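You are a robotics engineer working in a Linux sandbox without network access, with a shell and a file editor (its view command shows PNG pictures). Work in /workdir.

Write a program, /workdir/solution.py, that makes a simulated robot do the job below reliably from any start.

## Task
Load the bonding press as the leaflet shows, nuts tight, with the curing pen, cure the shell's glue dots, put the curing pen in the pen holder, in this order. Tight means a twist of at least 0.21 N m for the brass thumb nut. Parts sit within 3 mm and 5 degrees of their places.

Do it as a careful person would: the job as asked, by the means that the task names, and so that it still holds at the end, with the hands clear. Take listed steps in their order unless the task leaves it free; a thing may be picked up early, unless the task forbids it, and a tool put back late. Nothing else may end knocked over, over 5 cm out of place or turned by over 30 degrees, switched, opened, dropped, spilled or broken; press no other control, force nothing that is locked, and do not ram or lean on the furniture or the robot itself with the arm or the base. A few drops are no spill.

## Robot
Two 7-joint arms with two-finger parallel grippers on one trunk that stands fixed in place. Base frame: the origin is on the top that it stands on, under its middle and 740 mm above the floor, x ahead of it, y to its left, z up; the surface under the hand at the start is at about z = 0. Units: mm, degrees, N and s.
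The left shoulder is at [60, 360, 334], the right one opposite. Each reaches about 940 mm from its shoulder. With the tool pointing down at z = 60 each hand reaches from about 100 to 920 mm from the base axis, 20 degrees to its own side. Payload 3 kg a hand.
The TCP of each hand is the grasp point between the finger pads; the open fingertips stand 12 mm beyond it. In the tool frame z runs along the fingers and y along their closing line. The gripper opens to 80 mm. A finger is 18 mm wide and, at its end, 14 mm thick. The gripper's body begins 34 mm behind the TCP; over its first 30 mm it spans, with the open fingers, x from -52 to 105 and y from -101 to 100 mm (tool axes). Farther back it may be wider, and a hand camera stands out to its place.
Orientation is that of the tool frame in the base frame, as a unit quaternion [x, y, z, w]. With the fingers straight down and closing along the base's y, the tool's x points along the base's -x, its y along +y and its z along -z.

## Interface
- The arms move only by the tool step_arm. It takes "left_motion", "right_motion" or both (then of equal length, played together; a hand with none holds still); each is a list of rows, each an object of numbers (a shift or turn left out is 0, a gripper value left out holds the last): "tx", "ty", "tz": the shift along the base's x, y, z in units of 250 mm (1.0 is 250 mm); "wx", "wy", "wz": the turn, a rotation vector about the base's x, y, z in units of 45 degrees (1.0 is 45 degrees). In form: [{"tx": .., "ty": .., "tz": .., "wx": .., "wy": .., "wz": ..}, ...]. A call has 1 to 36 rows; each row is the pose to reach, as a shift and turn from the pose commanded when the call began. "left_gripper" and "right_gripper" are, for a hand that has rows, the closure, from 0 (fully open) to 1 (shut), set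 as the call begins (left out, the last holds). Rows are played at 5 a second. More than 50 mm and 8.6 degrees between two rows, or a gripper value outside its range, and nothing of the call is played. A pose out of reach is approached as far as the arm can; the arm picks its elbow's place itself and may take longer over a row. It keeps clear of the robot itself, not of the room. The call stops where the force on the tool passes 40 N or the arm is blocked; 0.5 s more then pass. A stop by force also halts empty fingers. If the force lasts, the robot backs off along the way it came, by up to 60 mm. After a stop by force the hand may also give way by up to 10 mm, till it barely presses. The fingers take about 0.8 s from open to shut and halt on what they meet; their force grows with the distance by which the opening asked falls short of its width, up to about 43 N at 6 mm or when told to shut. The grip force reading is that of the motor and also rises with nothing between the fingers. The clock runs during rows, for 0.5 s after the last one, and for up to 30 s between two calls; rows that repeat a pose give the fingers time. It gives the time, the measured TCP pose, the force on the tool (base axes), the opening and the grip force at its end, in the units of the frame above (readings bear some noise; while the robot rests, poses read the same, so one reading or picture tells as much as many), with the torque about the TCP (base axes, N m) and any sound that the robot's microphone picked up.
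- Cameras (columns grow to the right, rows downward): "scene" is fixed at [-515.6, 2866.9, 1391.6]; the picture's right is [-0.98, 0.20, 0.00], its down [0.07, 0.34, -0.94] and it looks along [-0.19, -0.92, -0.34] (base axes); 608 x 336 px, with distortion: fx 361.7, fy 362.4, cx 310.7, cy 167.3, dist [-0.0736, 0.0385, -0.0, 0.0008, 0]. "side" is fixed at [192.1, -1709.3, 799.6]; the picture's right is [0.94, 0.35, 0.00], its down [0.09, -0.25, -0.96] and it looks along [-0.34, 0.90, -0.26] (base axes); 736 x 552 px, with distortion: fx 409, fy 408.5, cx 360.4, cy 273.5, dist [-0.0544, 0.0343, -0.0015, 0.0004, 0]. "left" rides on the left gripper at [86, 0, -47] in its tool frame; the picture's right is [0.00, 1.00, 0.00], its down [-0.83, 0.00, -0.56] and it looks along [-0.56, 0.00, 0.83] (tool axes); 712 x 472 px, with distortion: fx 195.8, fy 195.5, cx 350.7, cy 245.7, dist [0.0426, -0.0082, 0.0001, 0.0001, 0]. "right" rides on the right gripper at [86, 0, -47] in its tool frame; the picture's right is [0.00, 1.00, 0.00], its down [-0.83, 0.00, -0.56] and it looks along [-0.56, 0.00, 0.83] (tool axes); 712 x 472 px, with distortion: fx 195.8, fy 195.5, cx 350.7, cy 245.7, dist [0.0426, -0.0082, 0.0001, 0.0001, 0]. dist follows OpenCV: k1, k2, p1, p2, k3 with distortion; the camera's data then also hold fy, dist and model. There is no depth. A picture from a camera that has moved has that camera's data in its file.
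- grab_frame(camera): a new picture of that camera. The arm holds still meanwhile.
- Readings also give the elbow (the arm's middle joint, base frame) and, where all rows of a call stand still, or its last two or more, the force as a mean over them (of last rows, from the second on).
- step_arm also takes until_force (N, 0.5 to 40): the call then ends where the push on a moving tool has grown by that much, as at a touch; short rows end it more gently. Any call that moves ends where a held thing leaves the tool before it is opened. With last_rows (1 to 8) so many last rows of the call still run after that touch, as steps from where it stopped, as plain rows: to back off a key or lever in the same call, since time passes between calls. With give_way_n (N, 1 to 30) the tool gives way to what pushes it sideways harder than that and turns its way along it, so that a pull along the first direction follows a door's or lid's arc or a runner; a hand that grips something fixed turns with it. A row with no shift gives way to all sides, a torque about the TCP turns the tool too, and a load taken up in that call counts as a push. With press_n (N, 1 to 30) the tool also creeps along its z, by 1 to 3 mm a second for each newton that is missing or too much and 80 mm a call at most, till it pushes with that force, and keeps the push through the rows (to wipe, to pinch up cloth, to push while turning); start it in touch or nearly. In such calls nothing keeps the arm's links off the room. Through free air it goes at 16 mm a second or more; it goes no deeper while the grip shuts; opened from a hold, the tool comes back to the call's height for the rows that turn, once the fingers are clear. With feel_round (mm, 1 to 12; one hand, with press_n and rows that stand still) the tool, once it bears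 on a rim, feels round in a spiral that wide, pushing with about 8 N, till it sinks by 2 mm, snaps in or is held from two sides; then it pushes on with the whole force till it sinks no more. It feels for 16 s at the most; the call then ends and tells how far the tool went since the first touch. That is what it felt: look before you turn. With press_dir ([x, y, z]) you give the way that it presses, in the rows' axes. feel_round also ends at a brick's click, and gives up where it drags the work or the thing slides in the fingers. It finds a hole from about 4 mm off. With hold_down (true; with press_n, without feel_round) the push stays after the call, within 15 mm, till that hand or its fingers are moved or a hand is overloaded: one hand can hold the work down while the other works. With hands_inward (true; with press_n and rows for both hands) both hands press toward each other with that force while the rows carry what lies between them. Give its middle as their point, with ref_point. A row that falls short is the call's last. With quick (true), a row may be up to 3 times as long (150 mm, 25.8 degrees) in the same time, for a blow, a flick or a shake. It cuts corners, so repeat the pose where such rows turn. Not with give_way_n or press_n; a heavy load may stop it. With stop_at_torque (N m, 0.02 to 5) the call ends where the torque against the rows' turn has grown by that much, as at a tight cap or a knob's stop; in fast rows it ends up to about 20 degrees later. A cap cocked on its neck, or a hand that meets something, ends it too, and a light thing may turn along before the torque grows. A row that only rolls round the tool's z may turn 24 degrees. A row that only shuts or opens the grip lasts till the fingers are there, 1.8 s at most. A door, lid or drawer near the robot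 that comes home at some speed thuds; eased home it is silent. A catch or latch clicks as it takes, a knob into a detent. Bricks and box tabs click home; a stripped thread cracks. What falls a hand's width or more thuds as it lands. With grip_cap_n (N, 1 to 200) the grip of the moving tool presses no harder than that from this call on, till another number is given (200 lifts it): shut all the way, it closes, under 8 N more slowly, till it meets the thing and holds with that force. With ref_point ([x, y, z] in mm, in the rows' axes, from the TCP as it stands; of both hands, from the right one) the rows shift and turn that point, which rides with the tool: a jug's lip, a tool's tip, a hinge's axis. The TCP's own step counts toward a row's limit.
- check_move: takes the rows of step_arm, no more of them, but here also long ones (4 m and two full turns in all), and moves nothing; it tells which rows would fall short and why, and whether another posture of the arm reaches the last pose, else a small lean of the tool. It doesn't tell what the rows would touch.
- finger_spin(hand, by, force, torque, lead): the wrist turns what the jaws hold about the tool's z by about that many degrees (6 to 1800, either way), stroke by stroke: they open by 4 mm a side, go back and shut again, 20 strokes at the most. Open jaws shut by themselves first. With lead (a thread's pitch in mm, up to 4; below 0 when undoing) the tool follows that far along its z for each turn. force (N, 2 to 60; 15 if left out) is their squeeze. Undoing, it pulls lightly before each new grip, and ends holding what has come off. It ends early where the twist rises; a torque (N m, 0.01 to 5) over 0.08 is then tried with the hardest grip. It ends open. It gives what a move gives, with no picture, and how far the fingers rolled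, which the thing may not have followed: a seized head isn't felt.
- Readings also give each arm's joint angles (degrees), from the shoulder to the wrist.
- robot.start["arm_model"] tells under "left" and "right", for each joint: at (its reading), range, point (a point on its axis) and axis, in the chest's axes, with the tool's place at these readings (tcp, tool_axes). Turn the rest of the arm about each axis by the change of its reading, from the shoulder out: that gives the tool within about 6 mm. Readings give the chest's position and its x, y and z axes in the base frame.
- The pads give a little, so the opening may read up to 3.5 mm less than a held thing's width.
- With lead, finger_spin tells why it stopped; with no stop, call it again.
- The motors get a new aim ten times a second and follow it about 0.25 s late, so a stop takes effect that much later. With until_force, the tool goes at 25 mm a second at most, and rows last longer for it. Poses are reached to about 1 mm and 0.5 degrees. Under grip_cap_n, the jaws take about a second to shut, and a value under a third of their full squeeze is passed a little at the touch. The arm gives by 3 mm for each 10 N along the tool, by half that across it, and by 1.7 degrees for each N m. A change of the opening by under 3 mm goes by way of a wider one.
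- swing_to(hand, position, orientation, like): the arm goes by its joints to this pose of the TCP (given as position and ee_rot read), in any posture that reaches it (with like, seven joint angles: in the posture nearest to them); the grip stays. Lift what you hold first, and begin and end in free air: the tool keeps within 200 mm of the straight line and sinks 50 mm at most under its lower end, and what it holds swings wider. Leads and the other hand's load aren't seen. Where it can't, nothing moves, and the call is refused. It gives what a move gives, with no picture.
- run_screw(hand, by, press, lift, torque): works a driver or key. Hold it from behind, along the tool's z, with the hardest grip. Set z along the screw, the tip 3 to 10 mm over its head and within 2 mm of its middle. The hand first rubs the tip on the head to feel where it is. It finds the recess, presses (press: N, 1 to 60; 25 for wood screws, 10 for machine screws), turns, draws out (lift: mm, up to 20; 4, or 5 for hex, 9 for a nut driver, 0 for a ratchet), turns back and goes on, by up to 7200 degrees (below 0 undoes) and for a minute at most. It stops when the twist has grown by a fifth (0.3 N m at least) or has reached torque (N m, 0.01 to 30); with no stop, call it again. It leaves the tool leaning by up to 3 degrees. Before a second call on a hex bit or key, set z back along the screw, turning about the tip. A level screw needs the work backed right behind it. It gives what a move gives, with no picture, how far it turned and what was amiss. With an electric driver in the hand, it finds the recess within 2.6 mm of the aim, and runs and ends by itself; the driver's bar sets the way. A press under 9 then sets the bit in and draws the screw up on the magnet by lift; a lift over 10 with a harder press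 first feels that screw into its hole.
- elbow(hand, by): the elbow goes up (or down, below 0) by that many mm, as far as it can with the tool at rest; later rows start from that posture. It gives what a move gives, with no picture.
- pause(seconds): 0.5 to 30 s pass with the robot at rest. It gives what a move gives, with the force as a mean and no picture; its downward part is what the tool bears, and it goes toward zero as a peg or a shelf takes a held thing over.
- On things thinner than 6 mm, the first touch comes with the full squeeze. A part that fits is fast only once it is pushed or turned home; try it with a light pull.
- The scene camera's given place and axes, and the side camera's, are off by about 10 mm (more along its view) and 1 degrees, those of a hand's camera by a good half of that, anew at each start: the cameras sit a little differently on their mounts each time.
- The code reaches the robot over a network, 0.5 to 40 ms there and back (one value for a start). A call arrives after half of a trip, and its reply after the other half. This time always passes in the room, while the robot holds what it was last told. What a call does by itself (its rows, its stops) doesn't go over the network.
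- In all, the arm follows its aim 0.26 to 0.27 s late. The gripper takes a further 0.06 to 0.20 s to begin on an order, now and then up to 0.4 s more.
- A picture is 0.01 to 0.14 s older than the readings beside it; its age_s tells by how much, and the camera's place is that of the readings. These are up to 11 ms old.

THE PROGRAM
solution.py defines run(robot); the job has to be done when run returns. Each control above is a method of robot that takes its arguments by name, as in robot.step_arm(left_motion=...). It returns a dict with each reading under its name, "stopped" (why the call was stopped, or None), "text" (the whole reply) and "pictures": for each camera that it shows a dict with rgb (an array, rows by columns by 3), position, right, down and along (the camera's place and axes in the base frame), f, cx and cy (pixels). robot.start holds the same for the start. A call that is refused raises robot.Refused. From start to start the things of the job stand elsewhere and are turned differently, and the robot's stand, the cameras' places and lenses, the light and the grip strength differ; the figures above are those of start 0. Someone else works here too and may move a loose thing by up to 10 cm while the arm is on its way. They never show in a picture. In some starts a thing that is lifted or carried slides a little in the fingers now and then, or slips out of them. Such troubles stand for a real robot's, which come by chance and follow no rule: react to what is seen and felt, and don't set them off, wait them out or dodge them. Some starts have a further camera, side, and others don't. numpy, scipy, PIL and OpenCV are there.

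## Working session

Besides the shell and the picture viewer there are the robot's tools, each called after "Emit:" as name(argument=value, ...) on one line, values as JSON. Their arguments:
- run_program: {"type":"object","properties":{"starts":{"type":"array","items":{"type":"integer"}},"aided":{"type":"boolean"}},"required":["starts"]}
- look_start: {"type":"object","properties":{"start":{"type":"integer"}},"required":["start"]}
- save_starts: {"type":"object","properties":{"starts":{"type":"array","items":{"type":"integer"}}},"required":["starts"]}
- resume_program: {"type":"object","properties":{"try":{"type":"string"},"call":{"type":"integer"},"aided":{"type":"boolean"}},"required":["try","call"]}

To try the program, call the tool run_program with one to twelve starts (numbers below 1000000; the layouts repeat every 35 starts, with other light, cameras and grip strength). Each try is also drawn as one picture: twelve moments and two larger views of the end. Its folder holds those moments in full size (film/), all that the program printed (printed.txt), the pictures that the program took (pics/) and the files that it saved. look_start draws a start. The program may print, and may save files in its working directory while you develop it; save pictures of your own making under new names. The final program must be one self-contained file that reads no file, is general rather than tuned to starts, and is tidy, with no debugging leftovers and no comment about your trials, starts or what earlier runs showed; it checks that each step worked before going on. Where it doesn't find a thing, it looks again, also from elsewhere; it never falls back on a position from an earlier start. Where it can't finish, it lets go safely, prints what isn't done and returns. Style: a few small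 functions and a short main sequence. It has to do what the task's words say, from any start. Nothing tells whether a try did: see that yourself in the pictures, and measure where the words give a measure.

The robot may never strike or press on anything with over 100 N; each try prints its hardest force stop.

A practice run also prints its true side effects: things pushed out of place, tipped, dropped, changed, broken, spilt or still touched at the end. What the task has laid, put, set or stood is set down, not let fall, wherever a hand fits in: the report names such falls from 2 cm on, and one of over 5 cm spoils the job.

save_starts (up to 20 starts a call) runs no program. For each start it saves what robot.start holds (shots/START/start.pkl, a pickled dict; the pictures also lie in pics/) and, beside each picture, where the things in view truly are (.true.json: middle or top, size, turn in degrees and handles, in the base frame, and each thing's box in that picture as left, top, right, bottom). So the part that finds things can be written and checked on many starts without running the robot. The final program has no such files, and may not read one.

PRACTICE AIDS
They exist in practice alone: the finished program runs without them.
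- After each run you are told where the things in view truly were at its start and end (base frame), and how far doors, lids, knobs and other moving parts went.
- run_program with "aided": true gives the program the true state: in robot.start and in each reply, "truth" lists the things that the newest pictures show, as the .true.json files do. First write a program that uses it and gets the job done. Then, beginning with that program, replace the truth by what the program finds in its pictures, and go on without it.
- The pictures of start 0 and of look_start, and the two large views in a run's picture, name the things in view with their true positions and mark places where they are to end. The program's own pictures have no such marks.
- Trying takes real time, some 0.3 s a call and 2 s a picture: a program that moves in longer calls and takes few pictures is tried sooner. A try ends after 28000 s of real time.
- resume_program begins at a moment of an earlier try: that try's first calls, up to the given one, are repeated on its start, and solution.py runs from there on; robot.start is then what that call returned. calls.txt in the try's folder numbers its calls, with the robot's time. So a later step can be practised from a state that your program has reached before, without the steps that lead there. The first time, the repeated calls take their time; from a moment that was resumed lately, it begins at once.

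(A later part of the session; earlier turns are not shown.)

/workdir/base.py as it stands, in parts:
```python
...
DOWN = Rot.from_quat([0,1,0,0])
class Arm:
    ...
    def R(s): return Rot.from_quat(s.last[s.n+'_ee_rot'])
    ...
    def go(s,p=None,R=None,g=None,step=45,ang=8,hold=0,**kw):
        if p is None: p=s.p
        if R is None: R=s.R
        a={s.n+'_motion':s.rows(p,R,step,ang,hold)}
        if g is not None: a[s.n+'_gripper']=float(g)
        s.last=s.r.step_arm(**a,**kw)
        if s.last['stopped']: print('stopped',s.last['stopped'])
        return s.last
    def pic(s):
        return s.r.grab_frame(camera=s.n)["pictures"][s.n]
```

View /workdir/v/a.png

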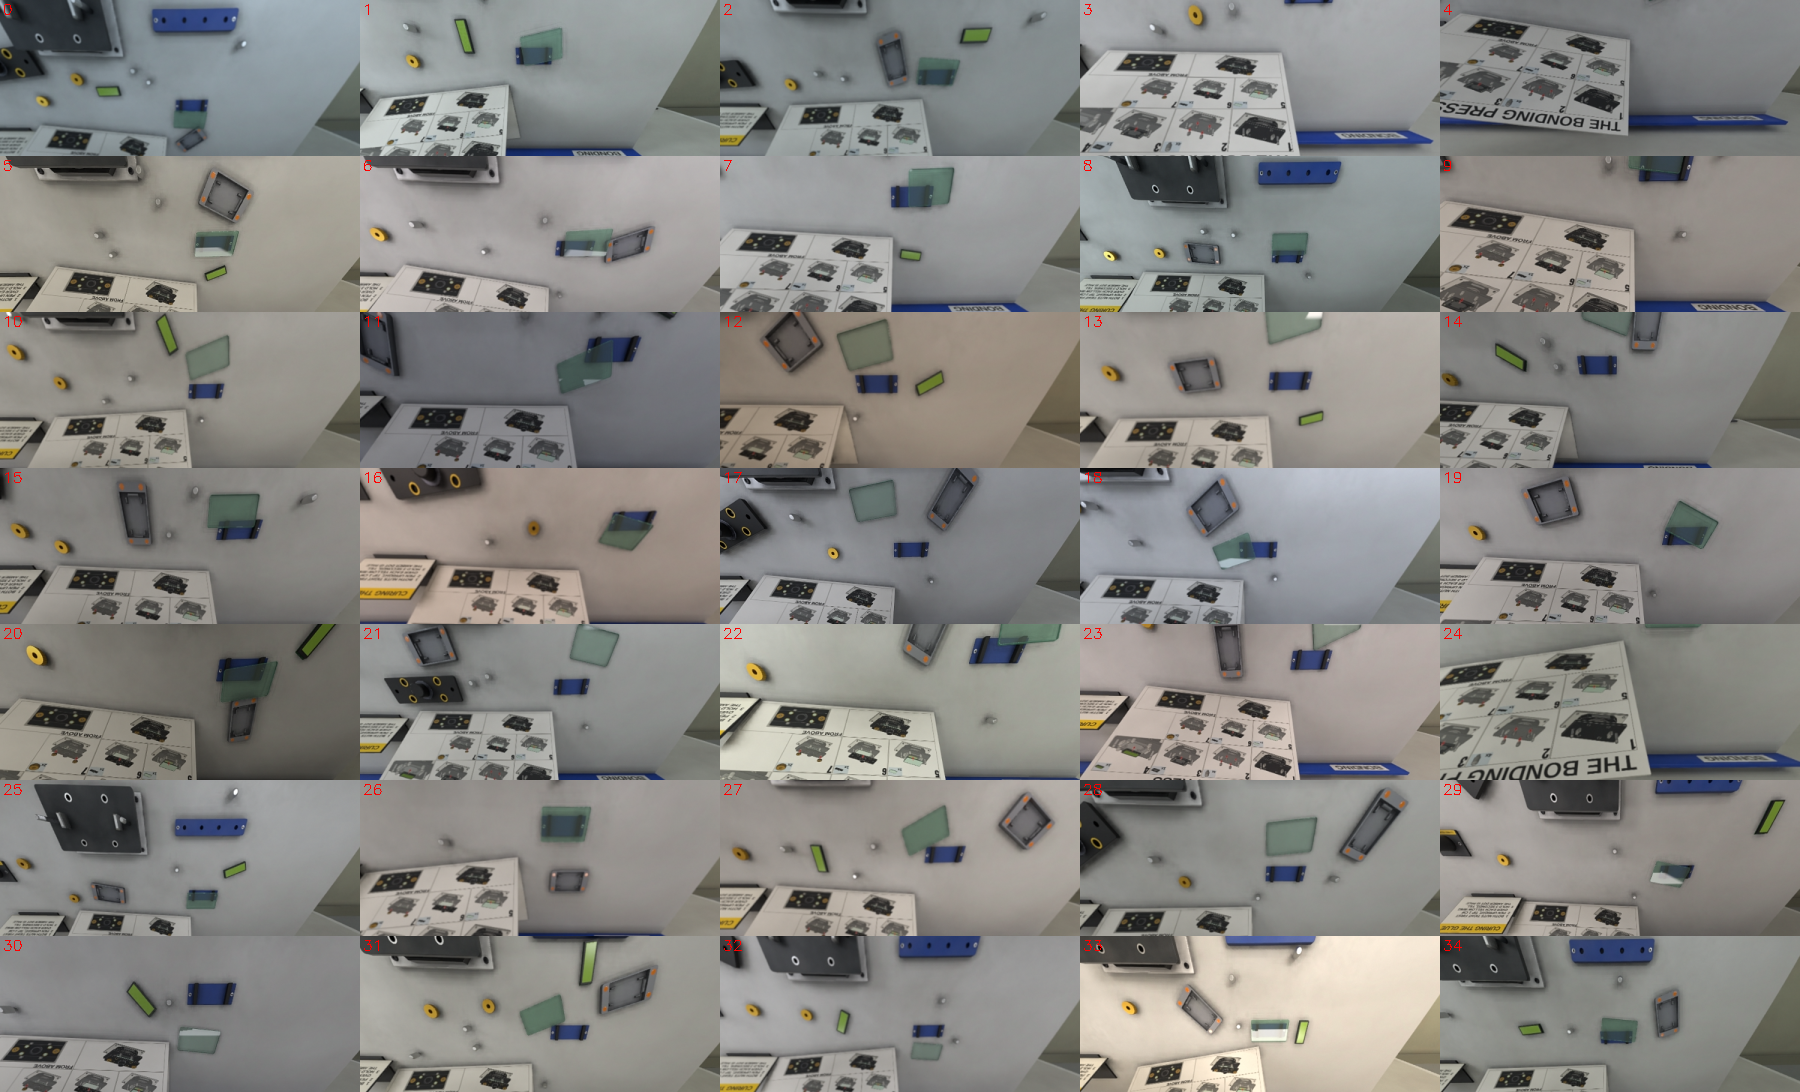

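```bash
cd /workdir; cat > cam.py <<'E'
import numpy as np, cv2, pickle
from scipy.spatial.transform import Rotation as Rot
np.set_printoptions(precision=2,suppress=True,linewidth=150)
class View:
    def __init__(s,p,corr=np.zeros(6)):
        s.p=p; s.rgb=p['rgb']; s.set(corr)
    def set(s,corr):
        p=s.p; R0=np.array([p['right'],p['down'],p['along']]).T
        s.R=R0@Rot.from_rotvec(np.radians(corr[3:6])).as_matrix(); s.t=p['position']+R0@corr[:3]; return s
    def px(s,P):
        p=s.p; c=(np.asarray(P,float)-s.t)@s.R; x=c[...,0]/c[...,2]; y=c[...,1]/c[...,2]
        k1,k2,p1,p2,_=p['dist']; r=x*x+y*y; g=1+k1*r+k2*r*r
        return np.stack([p['cx']+p['f']*(x*g+2*p1*x*y+p2*(r+2*x*x)),p['cy']+p['fy']*(y*g+2*p2*x*y+p1*(r+2*y*y))],-1)
    def ray(s,uv):
        p=s.p; uv=np.asarray(uv,float); a=(uv[...,0]-p['cx'])/p['f']; b=(uv[...,1]-p['cy'])/p['fy']; x,y=a,b
        k1,k2,p1,p2,_=p['dist']
        for _ in range(12):
            r=x*x+y*y; g=1+k1*r+k2*r*r
            x,y=(a-2*p1*x*y-p2*(r+2*x*x))/g,(b-2*p2*x*y-p1*(r+2*y*y))/g
        return np.stack([x,y,np.ones_like(x)],-1)@s.R.T
    def at(s,uv,z):
        d=s.ray(uv); return s.t+d*((z-s.t[2])/d[...,2])[...,None]
    def ortho(s,c,z,hx,hy,res,yaw=0):
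        a,b=np.meshgrid(np.arange(-hx,hx+1e-6,res),np.arange(-hy,hy+1e-6,res),indexing='ij')
        cs,sn=np.cos(np.radians(yaw)),np.sin(np.radians(yaw))
        uv=s.px(np.stack([c[0]+a*cs-b*sn,c[1]+a*sn+b*cs,z+0*a],-1)).astype(np.float32)
        return cv2.remap(s.rgb,uv[...,0],uv[...,1],cv2.INTER_CUBIC)
def save(n,im): cv2.imwrite('v/'+n+'.png',np.ascontiguousarray(im[...,::-1]) if im.ndim==3 else im)
def zoom(im,x0,y0,x1,y1,k,gain=1): return cv2.resize(np.clip(im[y0:y1,x0:x1].astype(float)*gain,0,255).astype(np.uint8),None,fx=k,fy=k,interpolation=cv2.INTER_CUBIC)
E
cat base.py > solution.py; cat >> solution.py <<'E'
def run(robot):
    L=Arm(robot,'left'); Rr=Arm(robot,'right')
    log=[]
    def over(A,p,yaw=0,tag='',lean=0,g=None):
        A.go(p,Rot.from_euler('z',yaw,degrees=True)*Rot.from_euler('y',lean,degrees=True)*DOWN,hold=3,g=g)
        if tag:
            p=A.pic(); log.append((tag,p,A.last)); print(tag,A.p,A.F,[l for l in A.last['text'].split('\n') if 'reach' in l])
    L.go([500,450,350],DOWN)
    over(Rr,[350,-100,260],0,'')
    over(Rr,[330,80,200],0,'a0')
    over(Rr,[330,80,150],0,'a1')
    over(Rr,[290,80,150],0,'a2')
    over(Rr,[310,30,150],0,'a3')
    over(Rr,[310,130,150],0,'a4')
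    over(Rr,[290,110,150],45,'a5')
    over(Rr,[260,120,150],90,'a6')
    over(Rr,[260,50,150],90,'a7')
    over(Rr,[220,100,150],135,'a8')
    over(Rr,[200,80,150],170,'a9')
    over(Rr,[260,80,200],90,'')
    over(Rr,[260,20,130],90,'side',lean=-45)
    over(Rr,[260,80,200],90,'')
    over(Rr,[364,172,150],90,'')
    over(Rr,[364,172,60],90,'pin0')
    over(Rr,[364,152,25],90,'pin1')
    over(Rr,[414,86,150],0,'')
    over(Rr,[414,86,150],-40,'g0',g=1)
    over(Rr,[450,86,150],0,'',g=0)
    over(Rr,[470,86,50],0,'disp')
    over(Rr,[470,86,200],0,'')
    over(Rr,[520,330,200],39,'')
    over(Rr,[520,330,90],39,'sh0')
    over(Rr,[578,338,50],39,'sh1')
    over(Rr,[620,372,40],39,'sh2')
    over(Rr,[578,338,60],129,'sh3')
    over(Rr,[578,338,150],39,'')
    pickle.dump(log,open('log.pkl','wb'))
E
```

```text
(no output)
```

Emit:
run_program(starts=[0], aided=true)

```text
start 0: the program ran to its end; ended at 55 s after 48 calls; force stops 1, the hardest at 40 N; side effects: none; picture: runs/006_start0/film.png
truly, at the start (base frame, mm): locating pin middle [364.0, 172.0, 16.0], turned -74.0 degrees; locating pin middle [388.0, 208.0, 16.0], turned 126.0 degrees; locating pin middle [316.0, 431.0, 16.0], turned 7.0 degrees; grey cover shell middle [578.0, 338.0, 7.0], turned 129.0 degrees; green display middle [414.0, 86.0, 5.0], turned 92.0 degrees; cover glass middle [496.0, 326.0, 16.0], turned -93.0 degrees; black pressure plate middle [358.0, -160.0, 23.0], turned -83.0 degrees; brass thumb nut middle [442.0, -109.0, 7.0], turned 150.0 degrees; brass thumb nut middle [385.0, 15.0, 7.0], turned -2.0 degrees; curing pen middle [390.0, -320.0, 67.0], turned -90.0 degrees; pen holder top [390.0, -320.0, 6.0], turned -90.0 degrees; leaflet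 middle [637.0, 29.0, 133.0], turned -96.0 degrees
truly, at the end (base frame, mm): locating pin middle [364.0, 172.0, 16.0], turned -74.0 degrees; locating pin middle [388.0, 208.0, 16.0], turned 126.0 degrees; locating pin middle [316.0, 431.0, 16.0], turned 7.0 degrees; grey cover shell middle [578.0, 338.0, 7.0], turned 129.0 degrees; green display middle [414.0, 86.0, 5.0], turned 92.0 degrees; cover glass middle [496.0, 326.0, 16.0], turned -93.0 degrees; black pressure plate middle [358.0, -160.0, 23.0], turned -83.0 degrees; brass thumb nut middle [442.0, -109.0, 7.0], turned 150.0 degrees; brass thumb nut middle [385.0, 15.0, 7.0], turned -2.0 degrees; curing pen middle [390.0, -320.0, 67.0], turned -90.0 degrees; pen holder top [390.0, -320.0, 6.0], turned -90.0 degrees; leaflet middle [637.0, 29.0, 133.0], turned -96.0 degrees
a0 [330.2  81.1 200.2] [-0.4 -0.3  0.3] []
a1 [328.7  81.3 150.7] [ 1.3  0.9 -0.5] []
a2 [291.1  78.9 150.2] [ 0.8 -0.3  0. ] []
a3 [310.9  28.6 151.1] [-0.7  0.  -0.1] []
a4 [309.2 130.  148.8] [-0.2  0.   0. ] []
a5 [290.1 111.4 150.5] [0.5 1.  0.2] []
a6 [259.4 120.1 150.1] [ 1.6  0.  -0.1] []
a7 [260.7  49.7 148.9] [-1.4 -1.1  0.5] []
a8 [219.6  99.5 150.7] [-0.4 -0.6  0.4] []
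a9 [200.7  81.5 150.6] [-0.5 -0.2  0.6] []
side [261.   19.8 130.2] [ 0.5 -0.4  0.1] []
pin0 [363.2 171.9  57.3] [0.9 0.2 0. ] []
stopped stopped in row 3 (right hand): the force on the tool passed its limit at 40 N (the readings are from after the stop); the commanded pose is now the measured one
pin1 [364.4 155.3  29.6] [ 0.1  1.4 -0.2] []
g0 [414.1  85.2 149.7] [-0.7  0.5  0.4] []
disp [469.3  87.5  50. ] [-0.7  0.7 -0.1] []
sh0 [515.5 302.9 189.6] [ 0.2 -1.3 -0.1] ['right hand out of reach, approached as far as the arm can: row 1 (row 1: the arm would meet the other arm; short by 27.0 mm and 1.0 degrees)']
sh1 [517.2 303.1 185.3] [ 0.2 -0.6 -1.1] ['right hand out of reach, approached as far as the arm can: row 1 (row 1: the arm is stretched; short by 35.0 mm and 1.0 degrees)']
sh2 [516.9 302.8 182.6] [ 0.7  0.1 -0.1] ['right hand out of reach, approached as far as the arm can: row 1 (row 1: the arm is stretched; short by 35.0 mm and 1.0 degrees)']
sh3 [518.6 302.7 177.9] [-0.2  0.7 -0.3] ['right hand out of reach, approached as far as the arm can: row 1 (row 1: the arm is stretched; short by 7.0 mm and 4.0 degrees)']
```

```bash
cd /workdir; python3 - <<'E'
from cam import *
log=pickle.load(open('runs/006_start0/log.pkl','rb'))
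d={t:p['rgb'] for t,p,r in log}
def m(names,out):
    ims=[d[n] for n in names]
    save(out,np.vstack([np.hstack(ims[i:i+2]) for i in range(0,len(ims),2)]))
m(['a1','a9','side','pin1'],'a')
save('b',np.vstack([np.hstack([zoom(d['g0'],290,290,410,390,6,2),zoom(d['pin0'],190,295,310,395,6,2)]),np.hstack([zoom(d['pin1'],290,240,410,340,6,1.5),zoom(d['disp'],230,20,470,220,3,1.5)])]))
E
```

```text
(no output)
```

View /workdir/v/a.png

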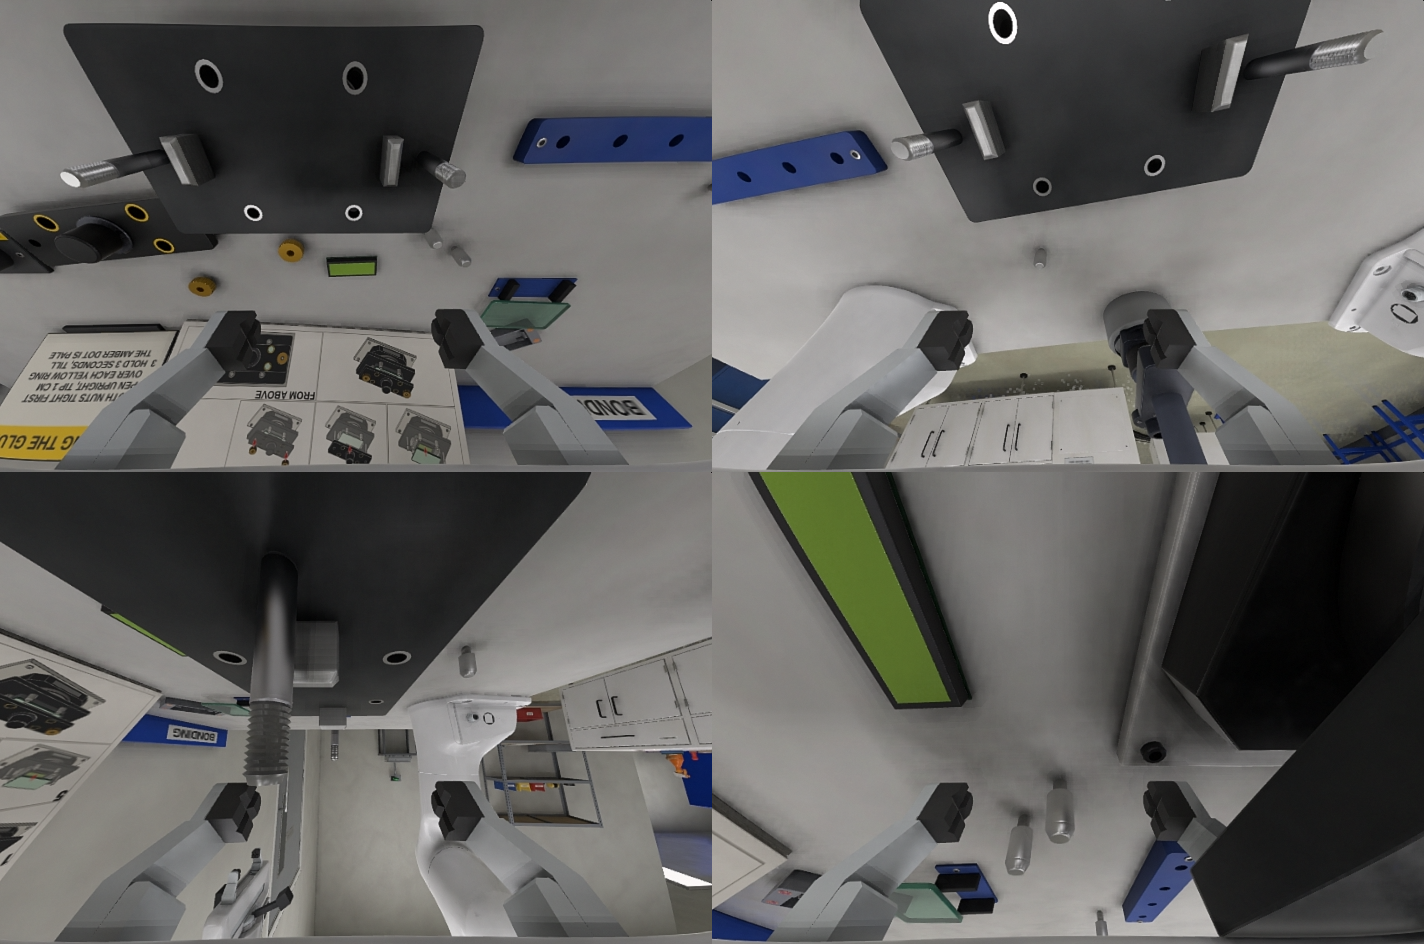

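View /workdir/v/b.png

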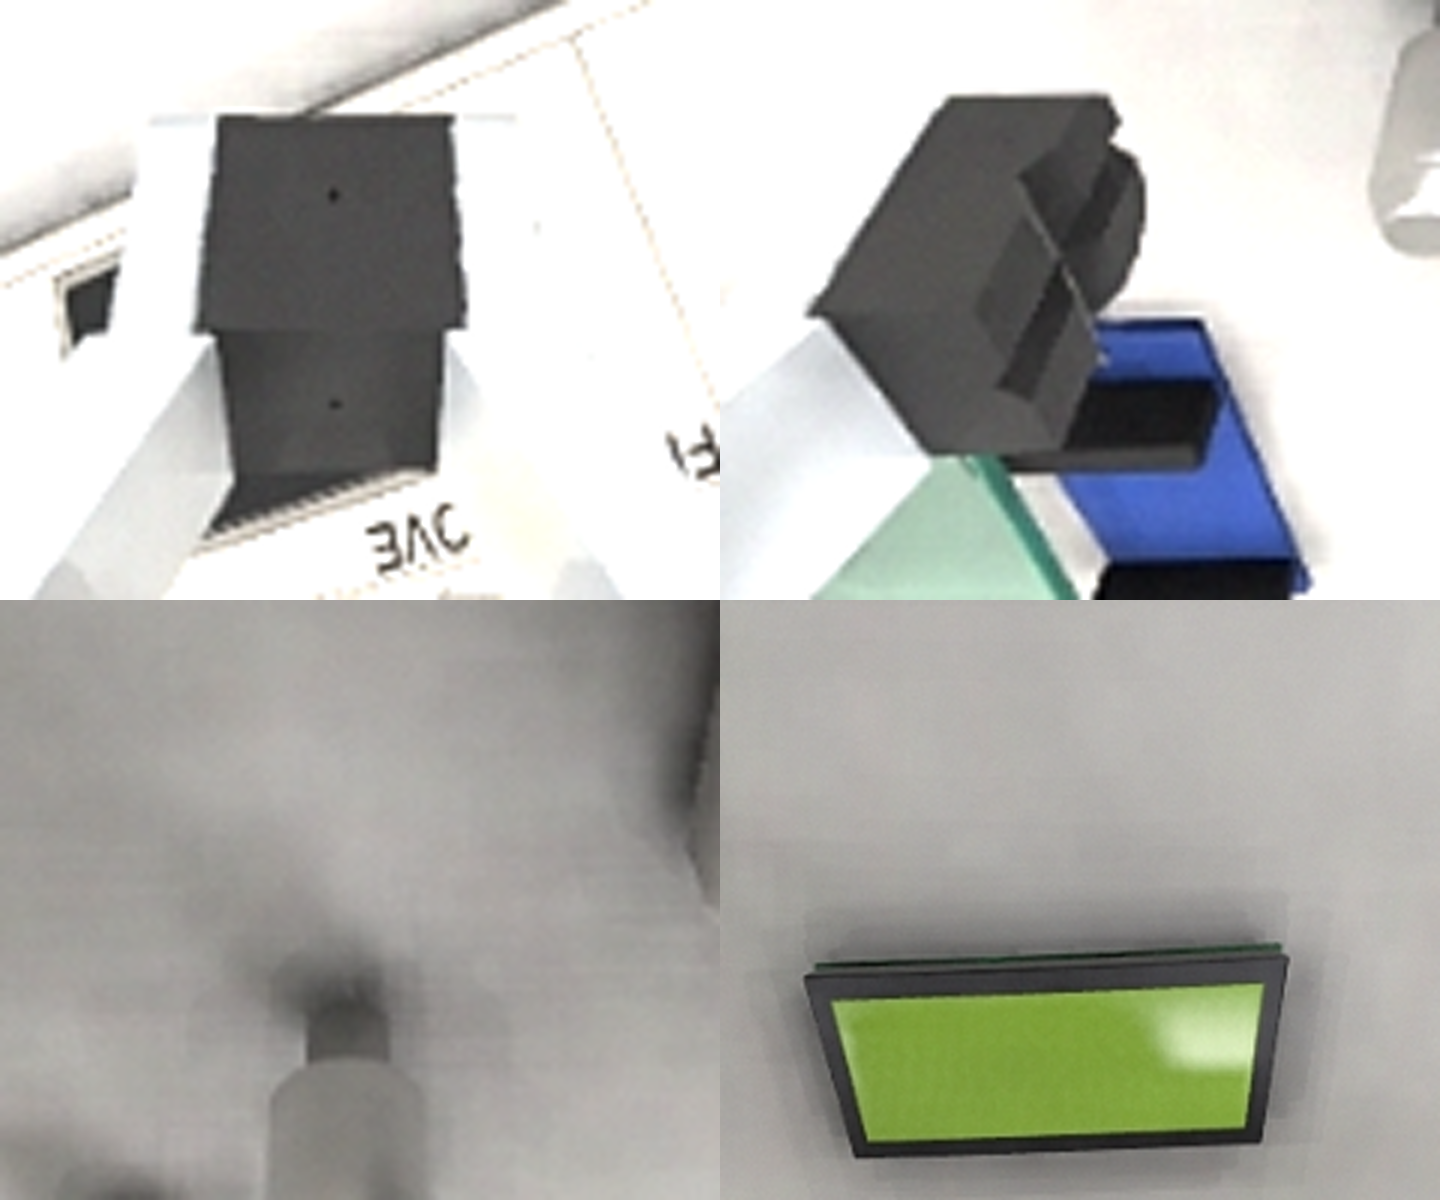

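```bash
cd /workdir; cat > ba0.py <<'E'
from cam import *
from scipy.optimize import least_squares
from scipy.ndimage import map_coordinates, gaussian_filter
log=pickle.load(open('runs/006_start0/log.pkl','rb'))
V={t:View(p) for t,p,r in log}
def tri(obs):
    A=np.zeros((3,3));b=np.zeros(3)
    for t,uv in obs:
        d=V[t].ray(uv); d/=np.linalg.norm(d); M=np.eye(3)-np.outer(d,d); A+=M; b+=M@V[t].t
    return np.linalg.solve(A,b)
H=[tri([('a1',(253,213)),('a9',(290,24))])]; print(H)
H+=[tri([('a1',(208,76)),('a9',(442,165))]),tri([('a1',(355,77)),('a9',(330,186))])]
H.append(H[0]+H[2]-H[1]); H=np.array(H); print(H)
names=[f'a{i}' for i in range(10)]
def ringpx(v,c,r0=6.3):
    g=gaussian_filter(v.rgb.astype(float).mean(2),.5); a=np.linspace(0,2*np.pi,36,endpoint=False); u=np.stack([np.cos(a),np.sin(a),0*a],1)
    uv=v.px(c)
    if not(15<uv[0]<697 and 22<uv[1]<290) or (c-v.t)@v.R[:,2]<20: return None
    o=v.ortho(c,c[2],16,16,.25).astype(np.float32).mean(2)
    yy,xx=np.mgrid[-32:33,-32:33]*.25; rr=np.hypot(xx,yy); T=((rr>4.5)&(rr<6.5)).astype(np.float32)
    m=cv2.matchTemplate(o,T,cv2.TM_CCOEFF_NORMED); i,j=np.unravel_index(m.argmax(),m.shape)
    if m.max()<.5: return None
    c=c+[(i-32)*.25,(j-32)*.25,0]
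    rs=np.arange(2,9,.05)
    for _ in range(3):
        uv=v.px(c+u[:,None]*rs[None,:,None]); pr=map_coordinates(g,[uv[...,1],uv[...,0]],order=3); d=np.gradient(pr,axis=1)
        ro=rs[d.argmin(1)]; ri=rs[d.argmax(1)]; rm=(ro+ri)/2
        c=c+2*(u*rm[:,None]).mean(0)
    return v.px(c),np.median(ri),np.median(ro),m.max()
obs=[]
for t in names:
    for k in range(4):
        r=ringpx(V[t],H[k])
        if r: obs.append((t,k,r[0])); #print(t,k,r)
print(len(obs),r)
def res(x):
    for t in names: V[t].set(x[:6])
    return np.concatenate([V[t].px(x[6:18].reshape(4,3)[k])-uv for t,k,uv in obs])
s=least_squares(res,np.r_[np.zeros(6),H.ravel()],loss='soft_l1',f_scale=.5)
print(s.x[:6],s.x[6:].reshape(4,3),np.std(s.fun)); print(np.sqrt(np.diag(np.linalg.inv(s.jac.T@s.jac)))*np.std(s.fun))
e=s.fun.reshape(-1,2)
for t in names: print(t,np.array([e[i] for i,o in enumerate(obs) if o[0]==t]).ravel())
H=s.x[6:].reshape(4,3); print([ringpx(V['a1'],h)[1:] for h in H])
np.save('corr_r0.npy',s.x)
E
python3 ba0.py
```

```text
[array([275.14,  65.93, 166.74])]
[[275.14  65.93 166.74]
 [228.52  -9.28  19.66]
 [227.91  89.28  17.18]
 [274.53 164.49 164.26]]
0 NoneTraceback (most recent call last):
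  File "/workdir/ba0.py", line 39, in <module>
    s=least_squares(res,np.r_[np.zeros(6),H.ravel()],loss='soft_l1',f_scale=.5)
    return func(*args, **kwargs)
    vector_fun = VectorFunction(
        fun_wrapped,
    ...<6 lines>...
        workers=workers
    )
    self._update_fun()
    ~~~~~~~~~~~~~~~~^^
    self.f = self.fun_wrapped(xp_copy(self.x))
             ~~~~~~~~~~~~~~~~^^^^^^^^^^^^^^^^^
    return np.atleast_1d(self.fun(x))
                         ~~~~~~~~^^^
    return self.f(x, *self.args, **self.kwargs)
           ~~~~~~^^^^^^^^^^^^^^^^^^^^^^^^^^^^^^
  File "/workdir/ba0.py", line 38, in res
    return np.concatenate([V[t].px(x[6:18].reshape(4,3)[k])-uv for t,k,uv in obs])
           ~~~~~~~~~~~~~~^^^^^^^^^^^^^^^^^^^^^^^^^^^^^^^^^^^^^^^^^^^^^^^^^^^^^^^^^
ValueError: need at least one array to concatenate
```

```bash
cd /workdir; python3 - <<'E'
s=open('ba0.py').read()
a=s.index("H=[tri"); b=s.index("names=")
s=s[:a]+"H=V['a1'].at([(208,76),(355,77),(253,213),(353,213)],60.);print(H)\n"+s[b:]
s=s.replace("for t in names: print(t,np.array","#")
s=s.replace("obs=[]\n","for it in range(2):\n  obs=[]\n")
a=s.index("for t in names:\n    for k"); b=s.index("np.save")
s=s[:a]+''.join('  '+l+'\n' for l in s[a:b].splitlines())+s[b:]
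open('ba0.py','w').write(s)
E
python3 ba0.py
```

```text
[[228.46   6.22  60.  ]
 [228.02  83.01  60.  ]
 [305.78   6.9   60.  ]
 [305.52  82.49  60.  ]]
24 None
[ 1.62 13.73 -6.47 -0.35  0.49  0.31] [[237.79  13.64  80.02]
 [237.64  85.62  80.52]
 [310.62  13.81  80.03]
 [310.41  85.68  80.36]] 0.12791572391535655
[ 0.36 45.91 67.11  0.05  0.05  0.03  0.43  0.3  81.29  0.43  0.29 81.31  0.44  0.3  81.32  0.44  0.3  81.34]
[(np.float64(4.249999999999992), np.float64(6.199999999999985), np.float32(0.8602601)), (np.float64(4.249999999999992), np.float64(6.199999999999985), np.float32(0.85121524)), (np.float64(4.199999999999992), np.float64(6.199999999999985), np.float32(0.8724116)), (np.float64(4.199999999999992), np.float64(6.174999999999985), np.float32(0.87511116))]
38 (array([290.35,  22.68]), np.float64(4.249999999999992), np.float64(6.3499999999999845), np.float32(0.86161476))
[ 1.81 12.02 -4.46 -0.46  0.39  0.29] [[237.68  13.66  77.66]
 [237.62  85.59  77.86]
 [310.56  13.69  77.64]
 [310.55  85.62  77.7 ]] 0.15077420672458228
[0.12 3.18 4.68 0.05 0.04 0.03 0.04 0.05 5.66 0.04 0.04 5.65 0.07 0.05 5.66 0.06 0.05 5.65]
[(np.float64(4.249999999999992), np.float64(6.199999999999985), np.float32(0.8600044)), (np.float64(4.249999999999992), np.float64(6.199999999999985), np.float32(0.8491161)), (np.float64(4.199999999999992), np.float64(6.199999999999985), np.float32(0.8716326)), (np.float64(4.199999999999992), np.float64(6.199999999999985), np.float32(0.8769479))]
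```

```bash
cd /workdir; cat base.py > solution.py; cat >> solution.py <<'E'
np.set_printoptions(precision=2,suppress=True,linewidth=150)
def run(robot):
    L=Arm(robot,'left'); A=Arm(robot,'right')
    log=[]
    def fine(p,R,n=4):
        for i in range(n):
            A.go(p,R,hold=2 if i else 1); print('   ',A.p-p,(A.R*R.inv()).as_rotvec(degrees=True),A.last['clock'])
    def touch(x,y,z0,z1):
        print('touch',x,y); fine([x,y,z0],DOWN,2)
        r=A.go([x,y,z1],DOWN,step=1.5,until_force=3); print(A.p,A.F); 
        r=robot.pause(seconds=1); A.last=r; print(A.p,A.F)
        A.go([x,y,z0],DOWN)
    L.go([500,550,400],DOWN)
    A.go([350,-100,260],DOWN,g=1)
    for p in ([274,50,200],[274,50,150],[310,14,150],[238,86,150],[274,50,150]):
        print('to',p); fine(p,DOWN,4)
    A.last=robot.pause(seconds=2); print(A.p)
    A.last=robot.pause(seconds=5); print(A.p)
    print('small steps')
    for k in range(6):
        A.last=robot.step_arm(right_motion=[{'tx':.3/250}]*2); print(A.p)
    for k in range(6):
        A.last=robot.step_arm(right_motion=[{'tx':-.3/250}]*2); print(A.p)
    touch(274,50,100,65); print(A.last['text'])
    A.go([274,50,170],DOWN); A.go([274,-30,170],DOWN)
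    touch(274,-30,160,110)
    A.go([520,-200,200],DOWN); A.go([480,-200,40],DOWN)
    touch(480,-200,30,0)
    A.go([480,-200,200],DOWN,g=0)
    def over(p,yaw=0,tag='',lean=0,g=None):
        A.go(p,Rot.from_euler('z',yaw,degrees=True)*Rot.from_euler('y',lean,degrees=True)*DOWN,hold=3,g=g)
        if tag:
            p=A.pic(); log.append((tag,p,A.last)); print(tag,A.p,A.F,[l for l in A.last['text'].split('\n') if 'reach' in l])
    over([250,50,220],0,'t0',30)
    over([280,50,170],0,'t1',-30)
    over([260,50,130],0,'t2',-55)
    over([260,50,200],0,'',0)
    over([380,120,200],90,'',0)
    over([380,170,150],60,'t3',0)
    over([380,172,70],60,'t4',0)
    over([380,172,200],60,'',0)
    over([440,250,200],39,'',0)
    over([450,260,100],39,'t5',0)
    over([450,260,200],39,'',0)
    over([450,-100,300],0,'',0)
    A=L
    over([578,338,200],39,'',0)
    over([600,356,60],39,'s0',0)
    over([630,380,50],39,'s1',0)
    over([578,338,60],129,'s2',0)
    over([578,338,200],129,'',0)
    pickle.dump(log,open('log.pkl','wb'))
E
```

```text
(no output)
```

Emit:
run_program(starts=[0], aided=true)

```text
start 0: the program ran to its end; ended at 123 s after 82 calls; force stops 0; side effects: none; picture: runs/007_start0/film.png
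truly, at the start (base frame, mm): locating pin middle [364.0, 172.0, 16.0], turned -74.0 degrees; locating pin middle [388.0, 208.0, 16.0], turned 126.0 degrees; locating pin middle [316.0, 431.0, 16.0], turned 7.0 degrees; grey cover shell middle [578.0, 338.0, 7.0], turned 129.0 degrees; green display middle [414.0, 86.0, 5.0], turned 92.0 degrees; cover glass middle [496.0, 326.0, 16.0], turned -93.0 degrees; black pressure plate middle [358.0, -160.0, 23.0], turned -83.0 degrees; brass thumb nut middle [442.0, -109.0, 7.0], turned 150.0 degrees; brass thumb nut middle [385.0, 15.0, 7.0], turned -2.0 degrees; curing pen middle [390.0, -320.0, 67.0], turned -90.0 degrees; pen holder top [390.0, -320.0, 6.0], turned -90.0 degrees; leaflet middle [637.0, 29.0, 133.0], turned -96.0 degrees
truly, at the end (base frame, mm): locating pin middle [364.0, 172.0, 16.0], turned -74.0 degrees; locating pin middle [388.0, 208.0, 16.0], turned 126.0 degrees; locating pin middle [316.0, 431.0, 16.0], turned 7.0 degrees; grey cover shell middle [578.0, 338.0, 7.0], turned 129.0 degrees; green display middle [414.0, 86.0, 5.0], turned 92.0 degrees; cover glass middle [496.0, 326.0, 16.0], turned -93.0 degrees; black pressure plate middle [358.0, -160.0, 23.0], turned -83.0 degrees; brass thumb nut middle [442.0, -109.0, 7.0], turned 150.0 degrees; brass thumb nut middle [385.0, 15.0, 7.0], turned -2.0 degrees; curing pen middle [390.0, -320.0, 67.0], turned -90.0 degrees; pen holder top [390.0, -320.0, 6.0], turned -90.0 degrees; leaflet middle [637.0, 29.0, 133.0], turned -96.0 degrees
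] [-0.11 -0.23 -0.11] 27.4
[274.1  50.2 149.8]
[274.1  50.2 149.8]
small steps
[274.1  50.2 149.8]
[273.9  50.4 148.7]
[274.   50.4 148.8]
[274.8  50.1 148.9]
[274.9  49.  149.7]
[274.9  49.  149.7]
[274.9  49.  149.7]
[274.9  49.  149.7]
[274.9  49.  149.7]
[274.9  49.  149.7]
[274.   50.3 149.8]
[273.8  49.7 149.7]
touch 274 50
    [-0.1  0.3  1. ] [-0.11 -0.23  0.  ] 47.8
    [ 0.   0.2 -0.2] [0.   0.23 0.  ] 49.0
stopped stopped in row 17 (right hand): the force on the tool changed by as much as was asked; the commanded pose now lies on the row's line, as far along as the tool got
[274.6  49.6  77.1] [-1.2 -0.6 -0.1]
[274.6  49.7  77.2] [ 0.2 -0.5  0.4]
clock: 55.2
left_position: [499.7, 550.9, 399.7]
left_ee_rot: [0.0, 1.0, 0.0, 0.0]
left_wrist_force: [0.0, -1.4, -0.4]
left_torque: [0.01, -0.01, -0.01]
left_grip_width: 79.9
left_finger_force: 0.1
left_joint angles: [-4.3, -15.0, -17.5, 124.2, -4.7, 70.2, -19.6]
left_elbow: [55.1, 382.9, 660.4]
right_position: [272.9, 49.9, 100.2]
right_ee_rot: [0.0, 1.0, 0.004, 0.003]
right_wrist_force: [-0.1, 0.1, -0.2]
right_torque: [0.03, -0.02, -0.01]
right_grip_width: 0.0
right_finger_force: 33.3
right_joint angles: [29.1, 13.9, 30.8, 144.6, -17.8, 24.0, 75.5]
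right_elbow: [167.0, -250.3, 622.5]
right joints allow a turn about the tool's z of: [50.0, -320.0]
chest position: [0.2, -0.2, 334.1]
chest axes: [[1.0, 0.0, 0.0], [0.0, 1.0, 0.0], [0.0, 0.0, 1.0]]
touch 274 -30
    [-0.7 -0.1  0.3] [-0.11  0.34  0.  ] 58.1
    [0.5 0.2 0.1] [-0.23 -0.23  0.  ] 59.2
stopped stopped in row 28 (right hand): the force on the tool changed by as much as was asked; the commanded pose now lies on the row's line, as far along as the tool got
[273.1 -30.  123.9] [-0.4  0.5 -1.1]
[273.1 -29.9 123.9] [-0.3 -0.3  0.2]
touch 480 -200
    [0.6 0.  0.5] [-0.11 -0.46 -0.34] 73.3
    [-0.4  0.5  0.5] [0.   0.11 0.11] 74.5
stopped stopped in row 14 (right hand): the force on the tool changed by as much as was asked; the commanded pose now lies on the row's line, as far along as the tool got
[ 479.1 -199.6   12.4] [-0.8 -1.   1.1]
[ 479.1 -199.7   12.5] [-0.5  0.6 -0.5]
t0 [251.   49.1 221.6] [ 0.  -0.4  0.9] []
t1 [279.   49.6 168.8] [0.2 0.6 0.1] []
t2 [260.3  50.3 129.9] [-1.3 -0.7  0. ] []
t3 [379.4 169.3 150.5] [ 1.3 -1.5  0. ] []
t4 [380.6 173.9  67.3] [0.4 0.9 0.1] []
t5 [450.9 259.2  99.8] [ 0.1  0.7 -0.1] []
s0 [600.2 356.7  60.5] [ 0.1  0.4 -1.1] []
s1 [629.  379.   49.3] [-0.3  1.  -0.2] []
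s2 [578.5 340.   59.5] [0.4 0.7 0.3] []
```

```bash
cd /workdir; cat $(ls -d runs/*|tail -1)/printed.txt
```

```text
to [274, 50, 200]
    [0.1 2.  1.3] [0.11 0.   0.23] 5.5
    [ 0.6 -0.3  0.4] [ 0.23 -0.11  0.11] 6.6
    [-0.4 -0.1  0.4] [-0.34  0.    0.11] 7.7
    [-0.2 -0.5  0. ] [ 0.23 -0.11 -0.34] 8.9
to [274, 50, 150]
    [ 0.1 -0.5 -1.3] [-0.23  0.46  0.23] 10.0
    [ 0.  -0.8  0.8] [ 0.23 -0.11 -0.34] 11.2
    [ 0.4  0.6 -0.2] [-0.34  0.    0.23] 12.3
    [-0.4 -0.5 -0.4] [ 0.23 -0.11  0.23] 13.5
to [310, 14, 150]
    [-0.2 -0.8 -0.7] [-0.11  0.11 -0.11] 14.6
    [0.1 0.1 0.5] [-0.11  0.11 -0.11] 15.7
    [-0.1  0.8 -0.6] [ 0.46  0.   -0.11] 16.9
    [ 0.2 -0.1  0.4] [-0.11  0.11 -0.11] 18.0
to [238, 86, 150]
    [-0.1  1.9  0. ] [-0.23 -0.34  0.23] 19.4
    [ 0.5 -0.7  0.3] [-0.11  0.11  0.23] 20.5
    [-0.4 -0.3  0.3] [-0.11  0.11 -0.34] 21.6
    [-0.4  0.1 -0.9] [0.23 0.   0.34] 22.8
to [274, 50, 150]
    [ 0.6 -0.3  1.5] [ 0.23  0.   -0.23] 23.9
    [ 0.2 -0.2  0.2] [ 0.23  0.   -0.23] 25.1
    [ 0.1  0.3 -0.1] [-0.34  0.11  0.34] 26.2
    [ 0.1  0.2 -0.2] [-0.11 -0.23 -0.11] 27.4
[274.1  50.2 149.8]
[274.1  50.2 149.8]
small steps
[274.1  50.2 149.8]
[273.9  50.4 148.7]
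[274.   50.4 148.8]
[274.8  50.1 148.9]
[274.9  49.  149.7]
[274.9  49.  149.7]
[274.9  49.  149.7]
[274.9  49.  149.7]
[274.9  49.  149.7]
[274.9  49.  149.7]
[274.   50.3 149.8]
[273.8  49.7 149.7]
touch 274 50
    [-0.1  0.3  1. ] [-0.11 -0.23  0.  ] 47.8
    [ 0.   0.2 -0.2] [0.   0.23 0.  ] 49.0
stopped stopped in row 17 (right hand): the force on the tool changed by as much as was asked; the commanded pose now lies on the row's line, as far along as the tool got
[274.6  49.6  77.1] [-1.2 -0.6 -0.1]
[274.6  49.7  77.2] [ 0.2 -0.5  0.4]
clock: 55.2
left_position: [499.7, 550.9, 399.7]
left_ee_rot: [0.0, 1.0, 0.0, 0.0]
left_wrist_force: [0.0, -1.4, -0.4]
left_torque: [0.01, -0.01, -0.01]
left_grip_width: 79.9
left_finger_force: 0.1
left_joint angles: [-4.3, -15.0, -17.5, 124.2, -4.7, 70.2, -19.6]
left_elbow: [55.1, 382.9, 660.4]
right_position: [272.9, 49.9, 100.2]
right_ee_rot: [0.0, 1.0, 0.004, 0.003]
right_wrist_force: [-0.1, 0.1, -0.2]
right_torque: [0.03, -0.02, -0.01]
right_grip_width: 0.0
right_finger_force: 33.3
right_joint angles: [29.1, 13.9, 30.8, 144.6, -17.8, 24.0, 75.5]
right_elbow: [167.0, -250.3, 622.5]
right joints allow a turn about the tool's z of: [50.0, -320.0]
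chest position: [0.2, -0.2, 334.1]
chest axes: [[1.0, 0.0, 0.0], [0.0, 1.0, 0.0], [0.0, 0.0, 1.0]]
touch 274 -30
    [-0.7 -0.1  0.3] [-0.11  0.34  0.  ] 58.1
    [0.5 0.2 0.1] [-0.23 -0.23  0.  ] 59.2
stopped stopped in row 28 (right hand): the force on the tool changed by as much as was asked; the commanded pose now lies on the row's line, as far along as the tool got
[273.1 -30.  123.9] [-0.4  0.5 -1.1]
[273.1 -29.9 123.9] [-0.3 -0.3  0.2]
touch 480 -200
    [0.6 0.  0.5] [-0.11 -0.46 -0.34] 73.3
    [-0.4  0.5  0.5] [0.   0.11 0.11] 74.5
stopped stopped in row 14 (right hand): the force on the tool changed by as much as was asked; the commanded pose now lies on the row's line, as far along as the tool got
[ 479.1 -199.6   12.4] [-0.8 -1.   1.1]
[ 479.1 -199.7   12.5] [-0.5  0.6 -0.5]
t0 [251.   49.1 221.6] [ 0.  -0.4  0.9] []
t1 [279.   49.6 168.8] [0.2 0.6 0.1] []
t2 [260.3  50.3 129.9] [-1.3 -0.7  0. ] []
t3 [379.4 169.3 150.5] [ 1.3 -1.5  0. ] []
t4 [380.6 173.9  67.3] [0.4 0.9 0.1] []
t5 [450.9 259.2  99.8] [ 0.1  0.7 -0.1] []
s0 [600.2 356.7  60.5] [ 0.1  0.4 -1.1] []
s1 [629.  379.   49.3] [-0.3  1.  -0.2] []
s2 [578.5 340.   59.5] [0.4 0.7 0.3] []
```

```bash
cd /workdir; python3 - <<'E'
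s=open('ba0.py').read()
s=s.replace("V={t:View","log+=pickle.load(open('runs/007_start0/log.pkl','rb'))+pickle.load(open('runs/005_start0/log.pkl','rb'))[19:]\nV={t:View").replace("for i in range(10)]","for i in range(10)]+['t0','t1','t2','side']").replace("range(2):","range(3):")
s+='''
for v in V.values(): v.set(x:=s.x[:6])
R0=np.array([[0,1,0],[-.828,0,-.561],[-.561,0,.828]]).T; print('tool-frame offset',R0@x[:3])
import pickle; pickle.dump(V,open('V0.pkl','wb'))
'''
open('ba1.py','w').write(s)
E
python3 ba1.py | tail -9
python3 - <<'E'
from cam import *
V=pickle.load(open('V0.pkl','rb'))
save('a',np.vstack([np.hstack([V['t2'].rgb,V['t4'].rgb]),np.hstack([V['s0'].rgb,V['s1'].rgb])]))
E
```

```text
[(np.float64(4.249999999999992), np.float64(6.199999999999985), np.float32(0.85684615)), (np.float64(4.2749999999999915), np.float64(6.199999999999985), np.float32(0.8503448)), (np.float64(4.199999999999992), np.float64(6.199999999999985), np.float32(0.87309384)), (np.float64(4.199999999999992), np.float64(6.199999999999985), np.float32(0.87775403))]
49 None
[ 1.91  4.14  7.09 -0.48  0.35  0.32] [[237.63  13.69  63.75]
 [237.62  85.61  63.74]
 [310.56  13.62  63.59]
 [310.56  85.58  63.68]] 0.16390122590688974
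[0.07 0.12 0.07 0.04 0.03 0.03 0.03 0.04 0.08 0.04 0.04 0.08 0.05 0.04 0.08 0.06 0.05 0.14]
[(np.float64(4.249999999999992), np.float64(6.199999999999985), np.float32(0.85670674)), (np.float64(4.2749999999999915), np.float64(6.199999999999985), np.float32(0.8504224)), (np.float64(4.199999999999992), np.float64(6.199999999999985), np.float32(0.87318534)), (np.float64(4.199999999999992), np.float64(6.199999999999985), np.float32(0.87759745))]
tool-frame offset [-7.4   1.91  3.55]
```

View /workdir/v/a.png

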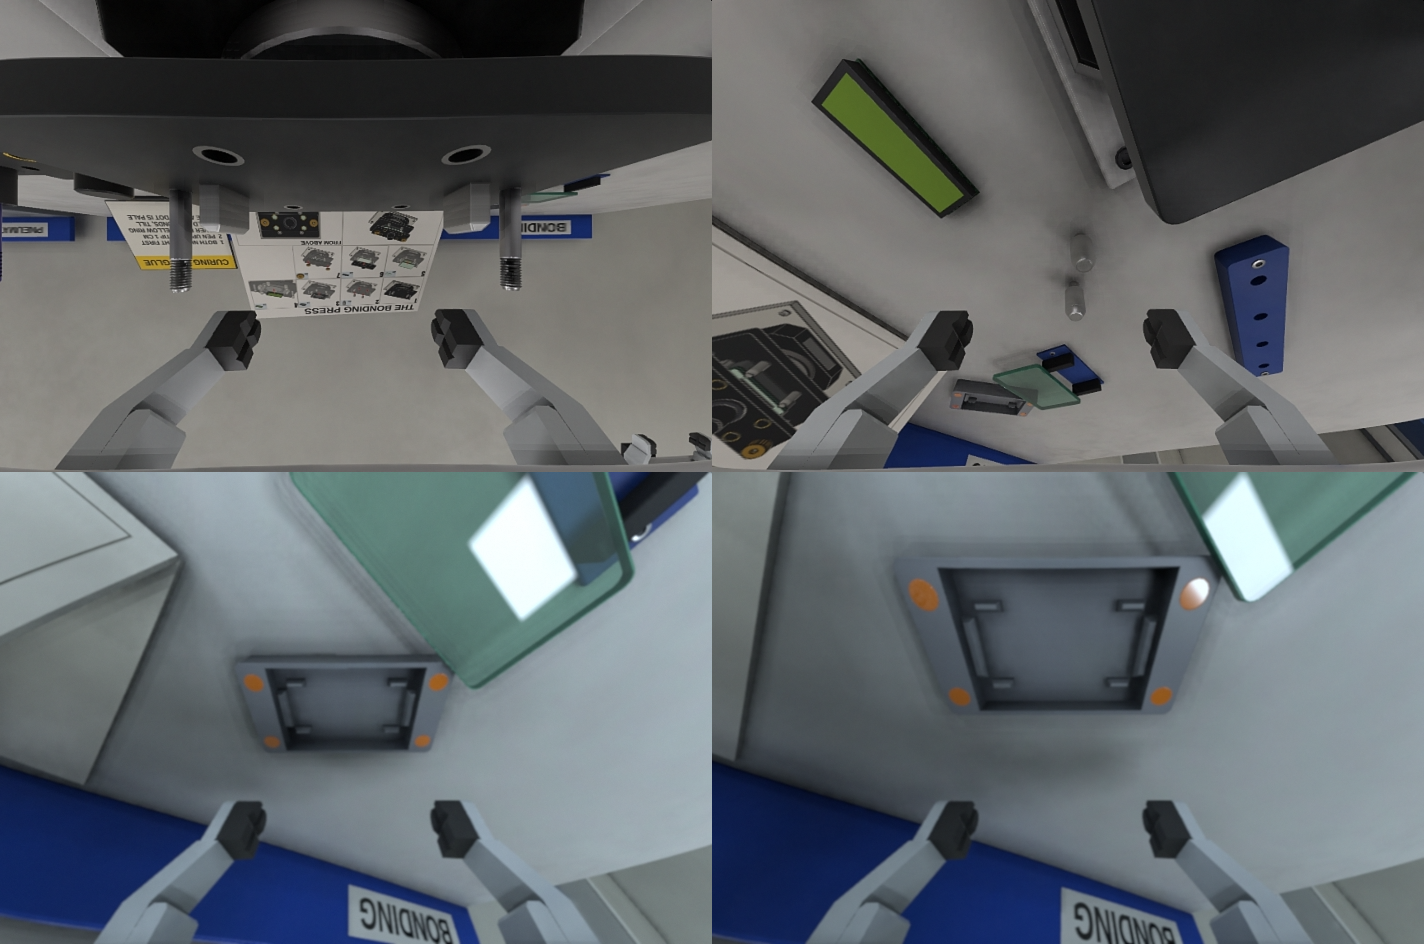

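```bash
cd /workdir; cat > ba2.py <<'E'
exec(open('ba0.py').read().split("for it in range")[0])
V=pickle.load(open('V0.pkl','rb'))
log=pickle.load(open('runs/005_start0/log.pkl','rb'))[:19]
for t,p,r in log: V[t]=View(p)
H=np.load('corr_r0.npy')[6:].reshape(4,3)
names=['hi','p1','p2','p3','p4','p5','p6','p7']; x=np.zeros(6)
for it in range(3):
    obs=[(t,k,r[0]) for t in names for k in range(4) if (r:=ringpx(V[t],H[k]))]
    def res(x):
        for t in names: V[t].set(x)
        return np.concatenate([V[t].px(H[k])-uv for t,k,uv in obs])
    s=least_squares(res,x,loss='soft_l1',f_scale=.5); x=s.x; print(len(obs),x,np.std(s.fun))
for t in names+['s0','s1','s2','glass','glass2','shell','pin','rack']: V[t].set(x)
pickle.dump(V,open('V0.pkl','wb'))
E
python3 ba2.py; cat >> cam.py <<'E'
def grid(v,c,z,hx,hy,res,yaw=0,gain=1.5,st=10):
    o=np.clip(v.ortho(c,z,hx,hy,res,yaw).astype(float)*gain,0,255).astype(np.uint8).copy()
    for a in np.arange(-(hx//st)*st,hx+1,st):
        for b in np.arange(-(hy//st)*st,hy+1,st):
            cv2.drawMarker(o,(int(round((b+hy)/res)),int(round((a+hx)/res))),(255,0,0) if a==0 or b==0 else (0,255,255),cv2.MARKER_CROSS,5,1)
    return o
E
python3 - <<'E'
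from cam import *
V=pickle.load(open('V0.pkl','rb'))
a=grid(V['s1'],(578,338),13,35,60,.2,39); b=grid(V['s2'],(578,338),13,35,60,.2,39)
c=grid(V['s1'],(578,338),7,35,60,.2,39); d=grid(V['disp'],(414,86),9,35,60,.2,2)
e=grid(V['plate'],(358,-160),14,35,120,.2,7,2.5)
f=grid(V['a1'],(274.1,49.6),63.7+20,35,120,.2,0,2)
save('a',np.vstack([np.hstack([a,b])[:,:1201],np.hstack([c,d])[:,:1201],e,f]))
E
```

```text
[[228.46   6.22  60.  ]
 [228.02  83.01  60.  ]
 [305.78   6.9   60.  ]
 [305.52  82.49  60.  ]]
26 [ 1.76 -5.39  2.81 -0.5  -0.02  0.27] 0.17926233730206273
26 [ 1.76 -5.39  2.81 -0.5  -0.02  0.27] 0.17963627597759935
26 [ 1.76 -5.39  2.81 -0.5  -0.02  0.27] 0.17955657489472404
```

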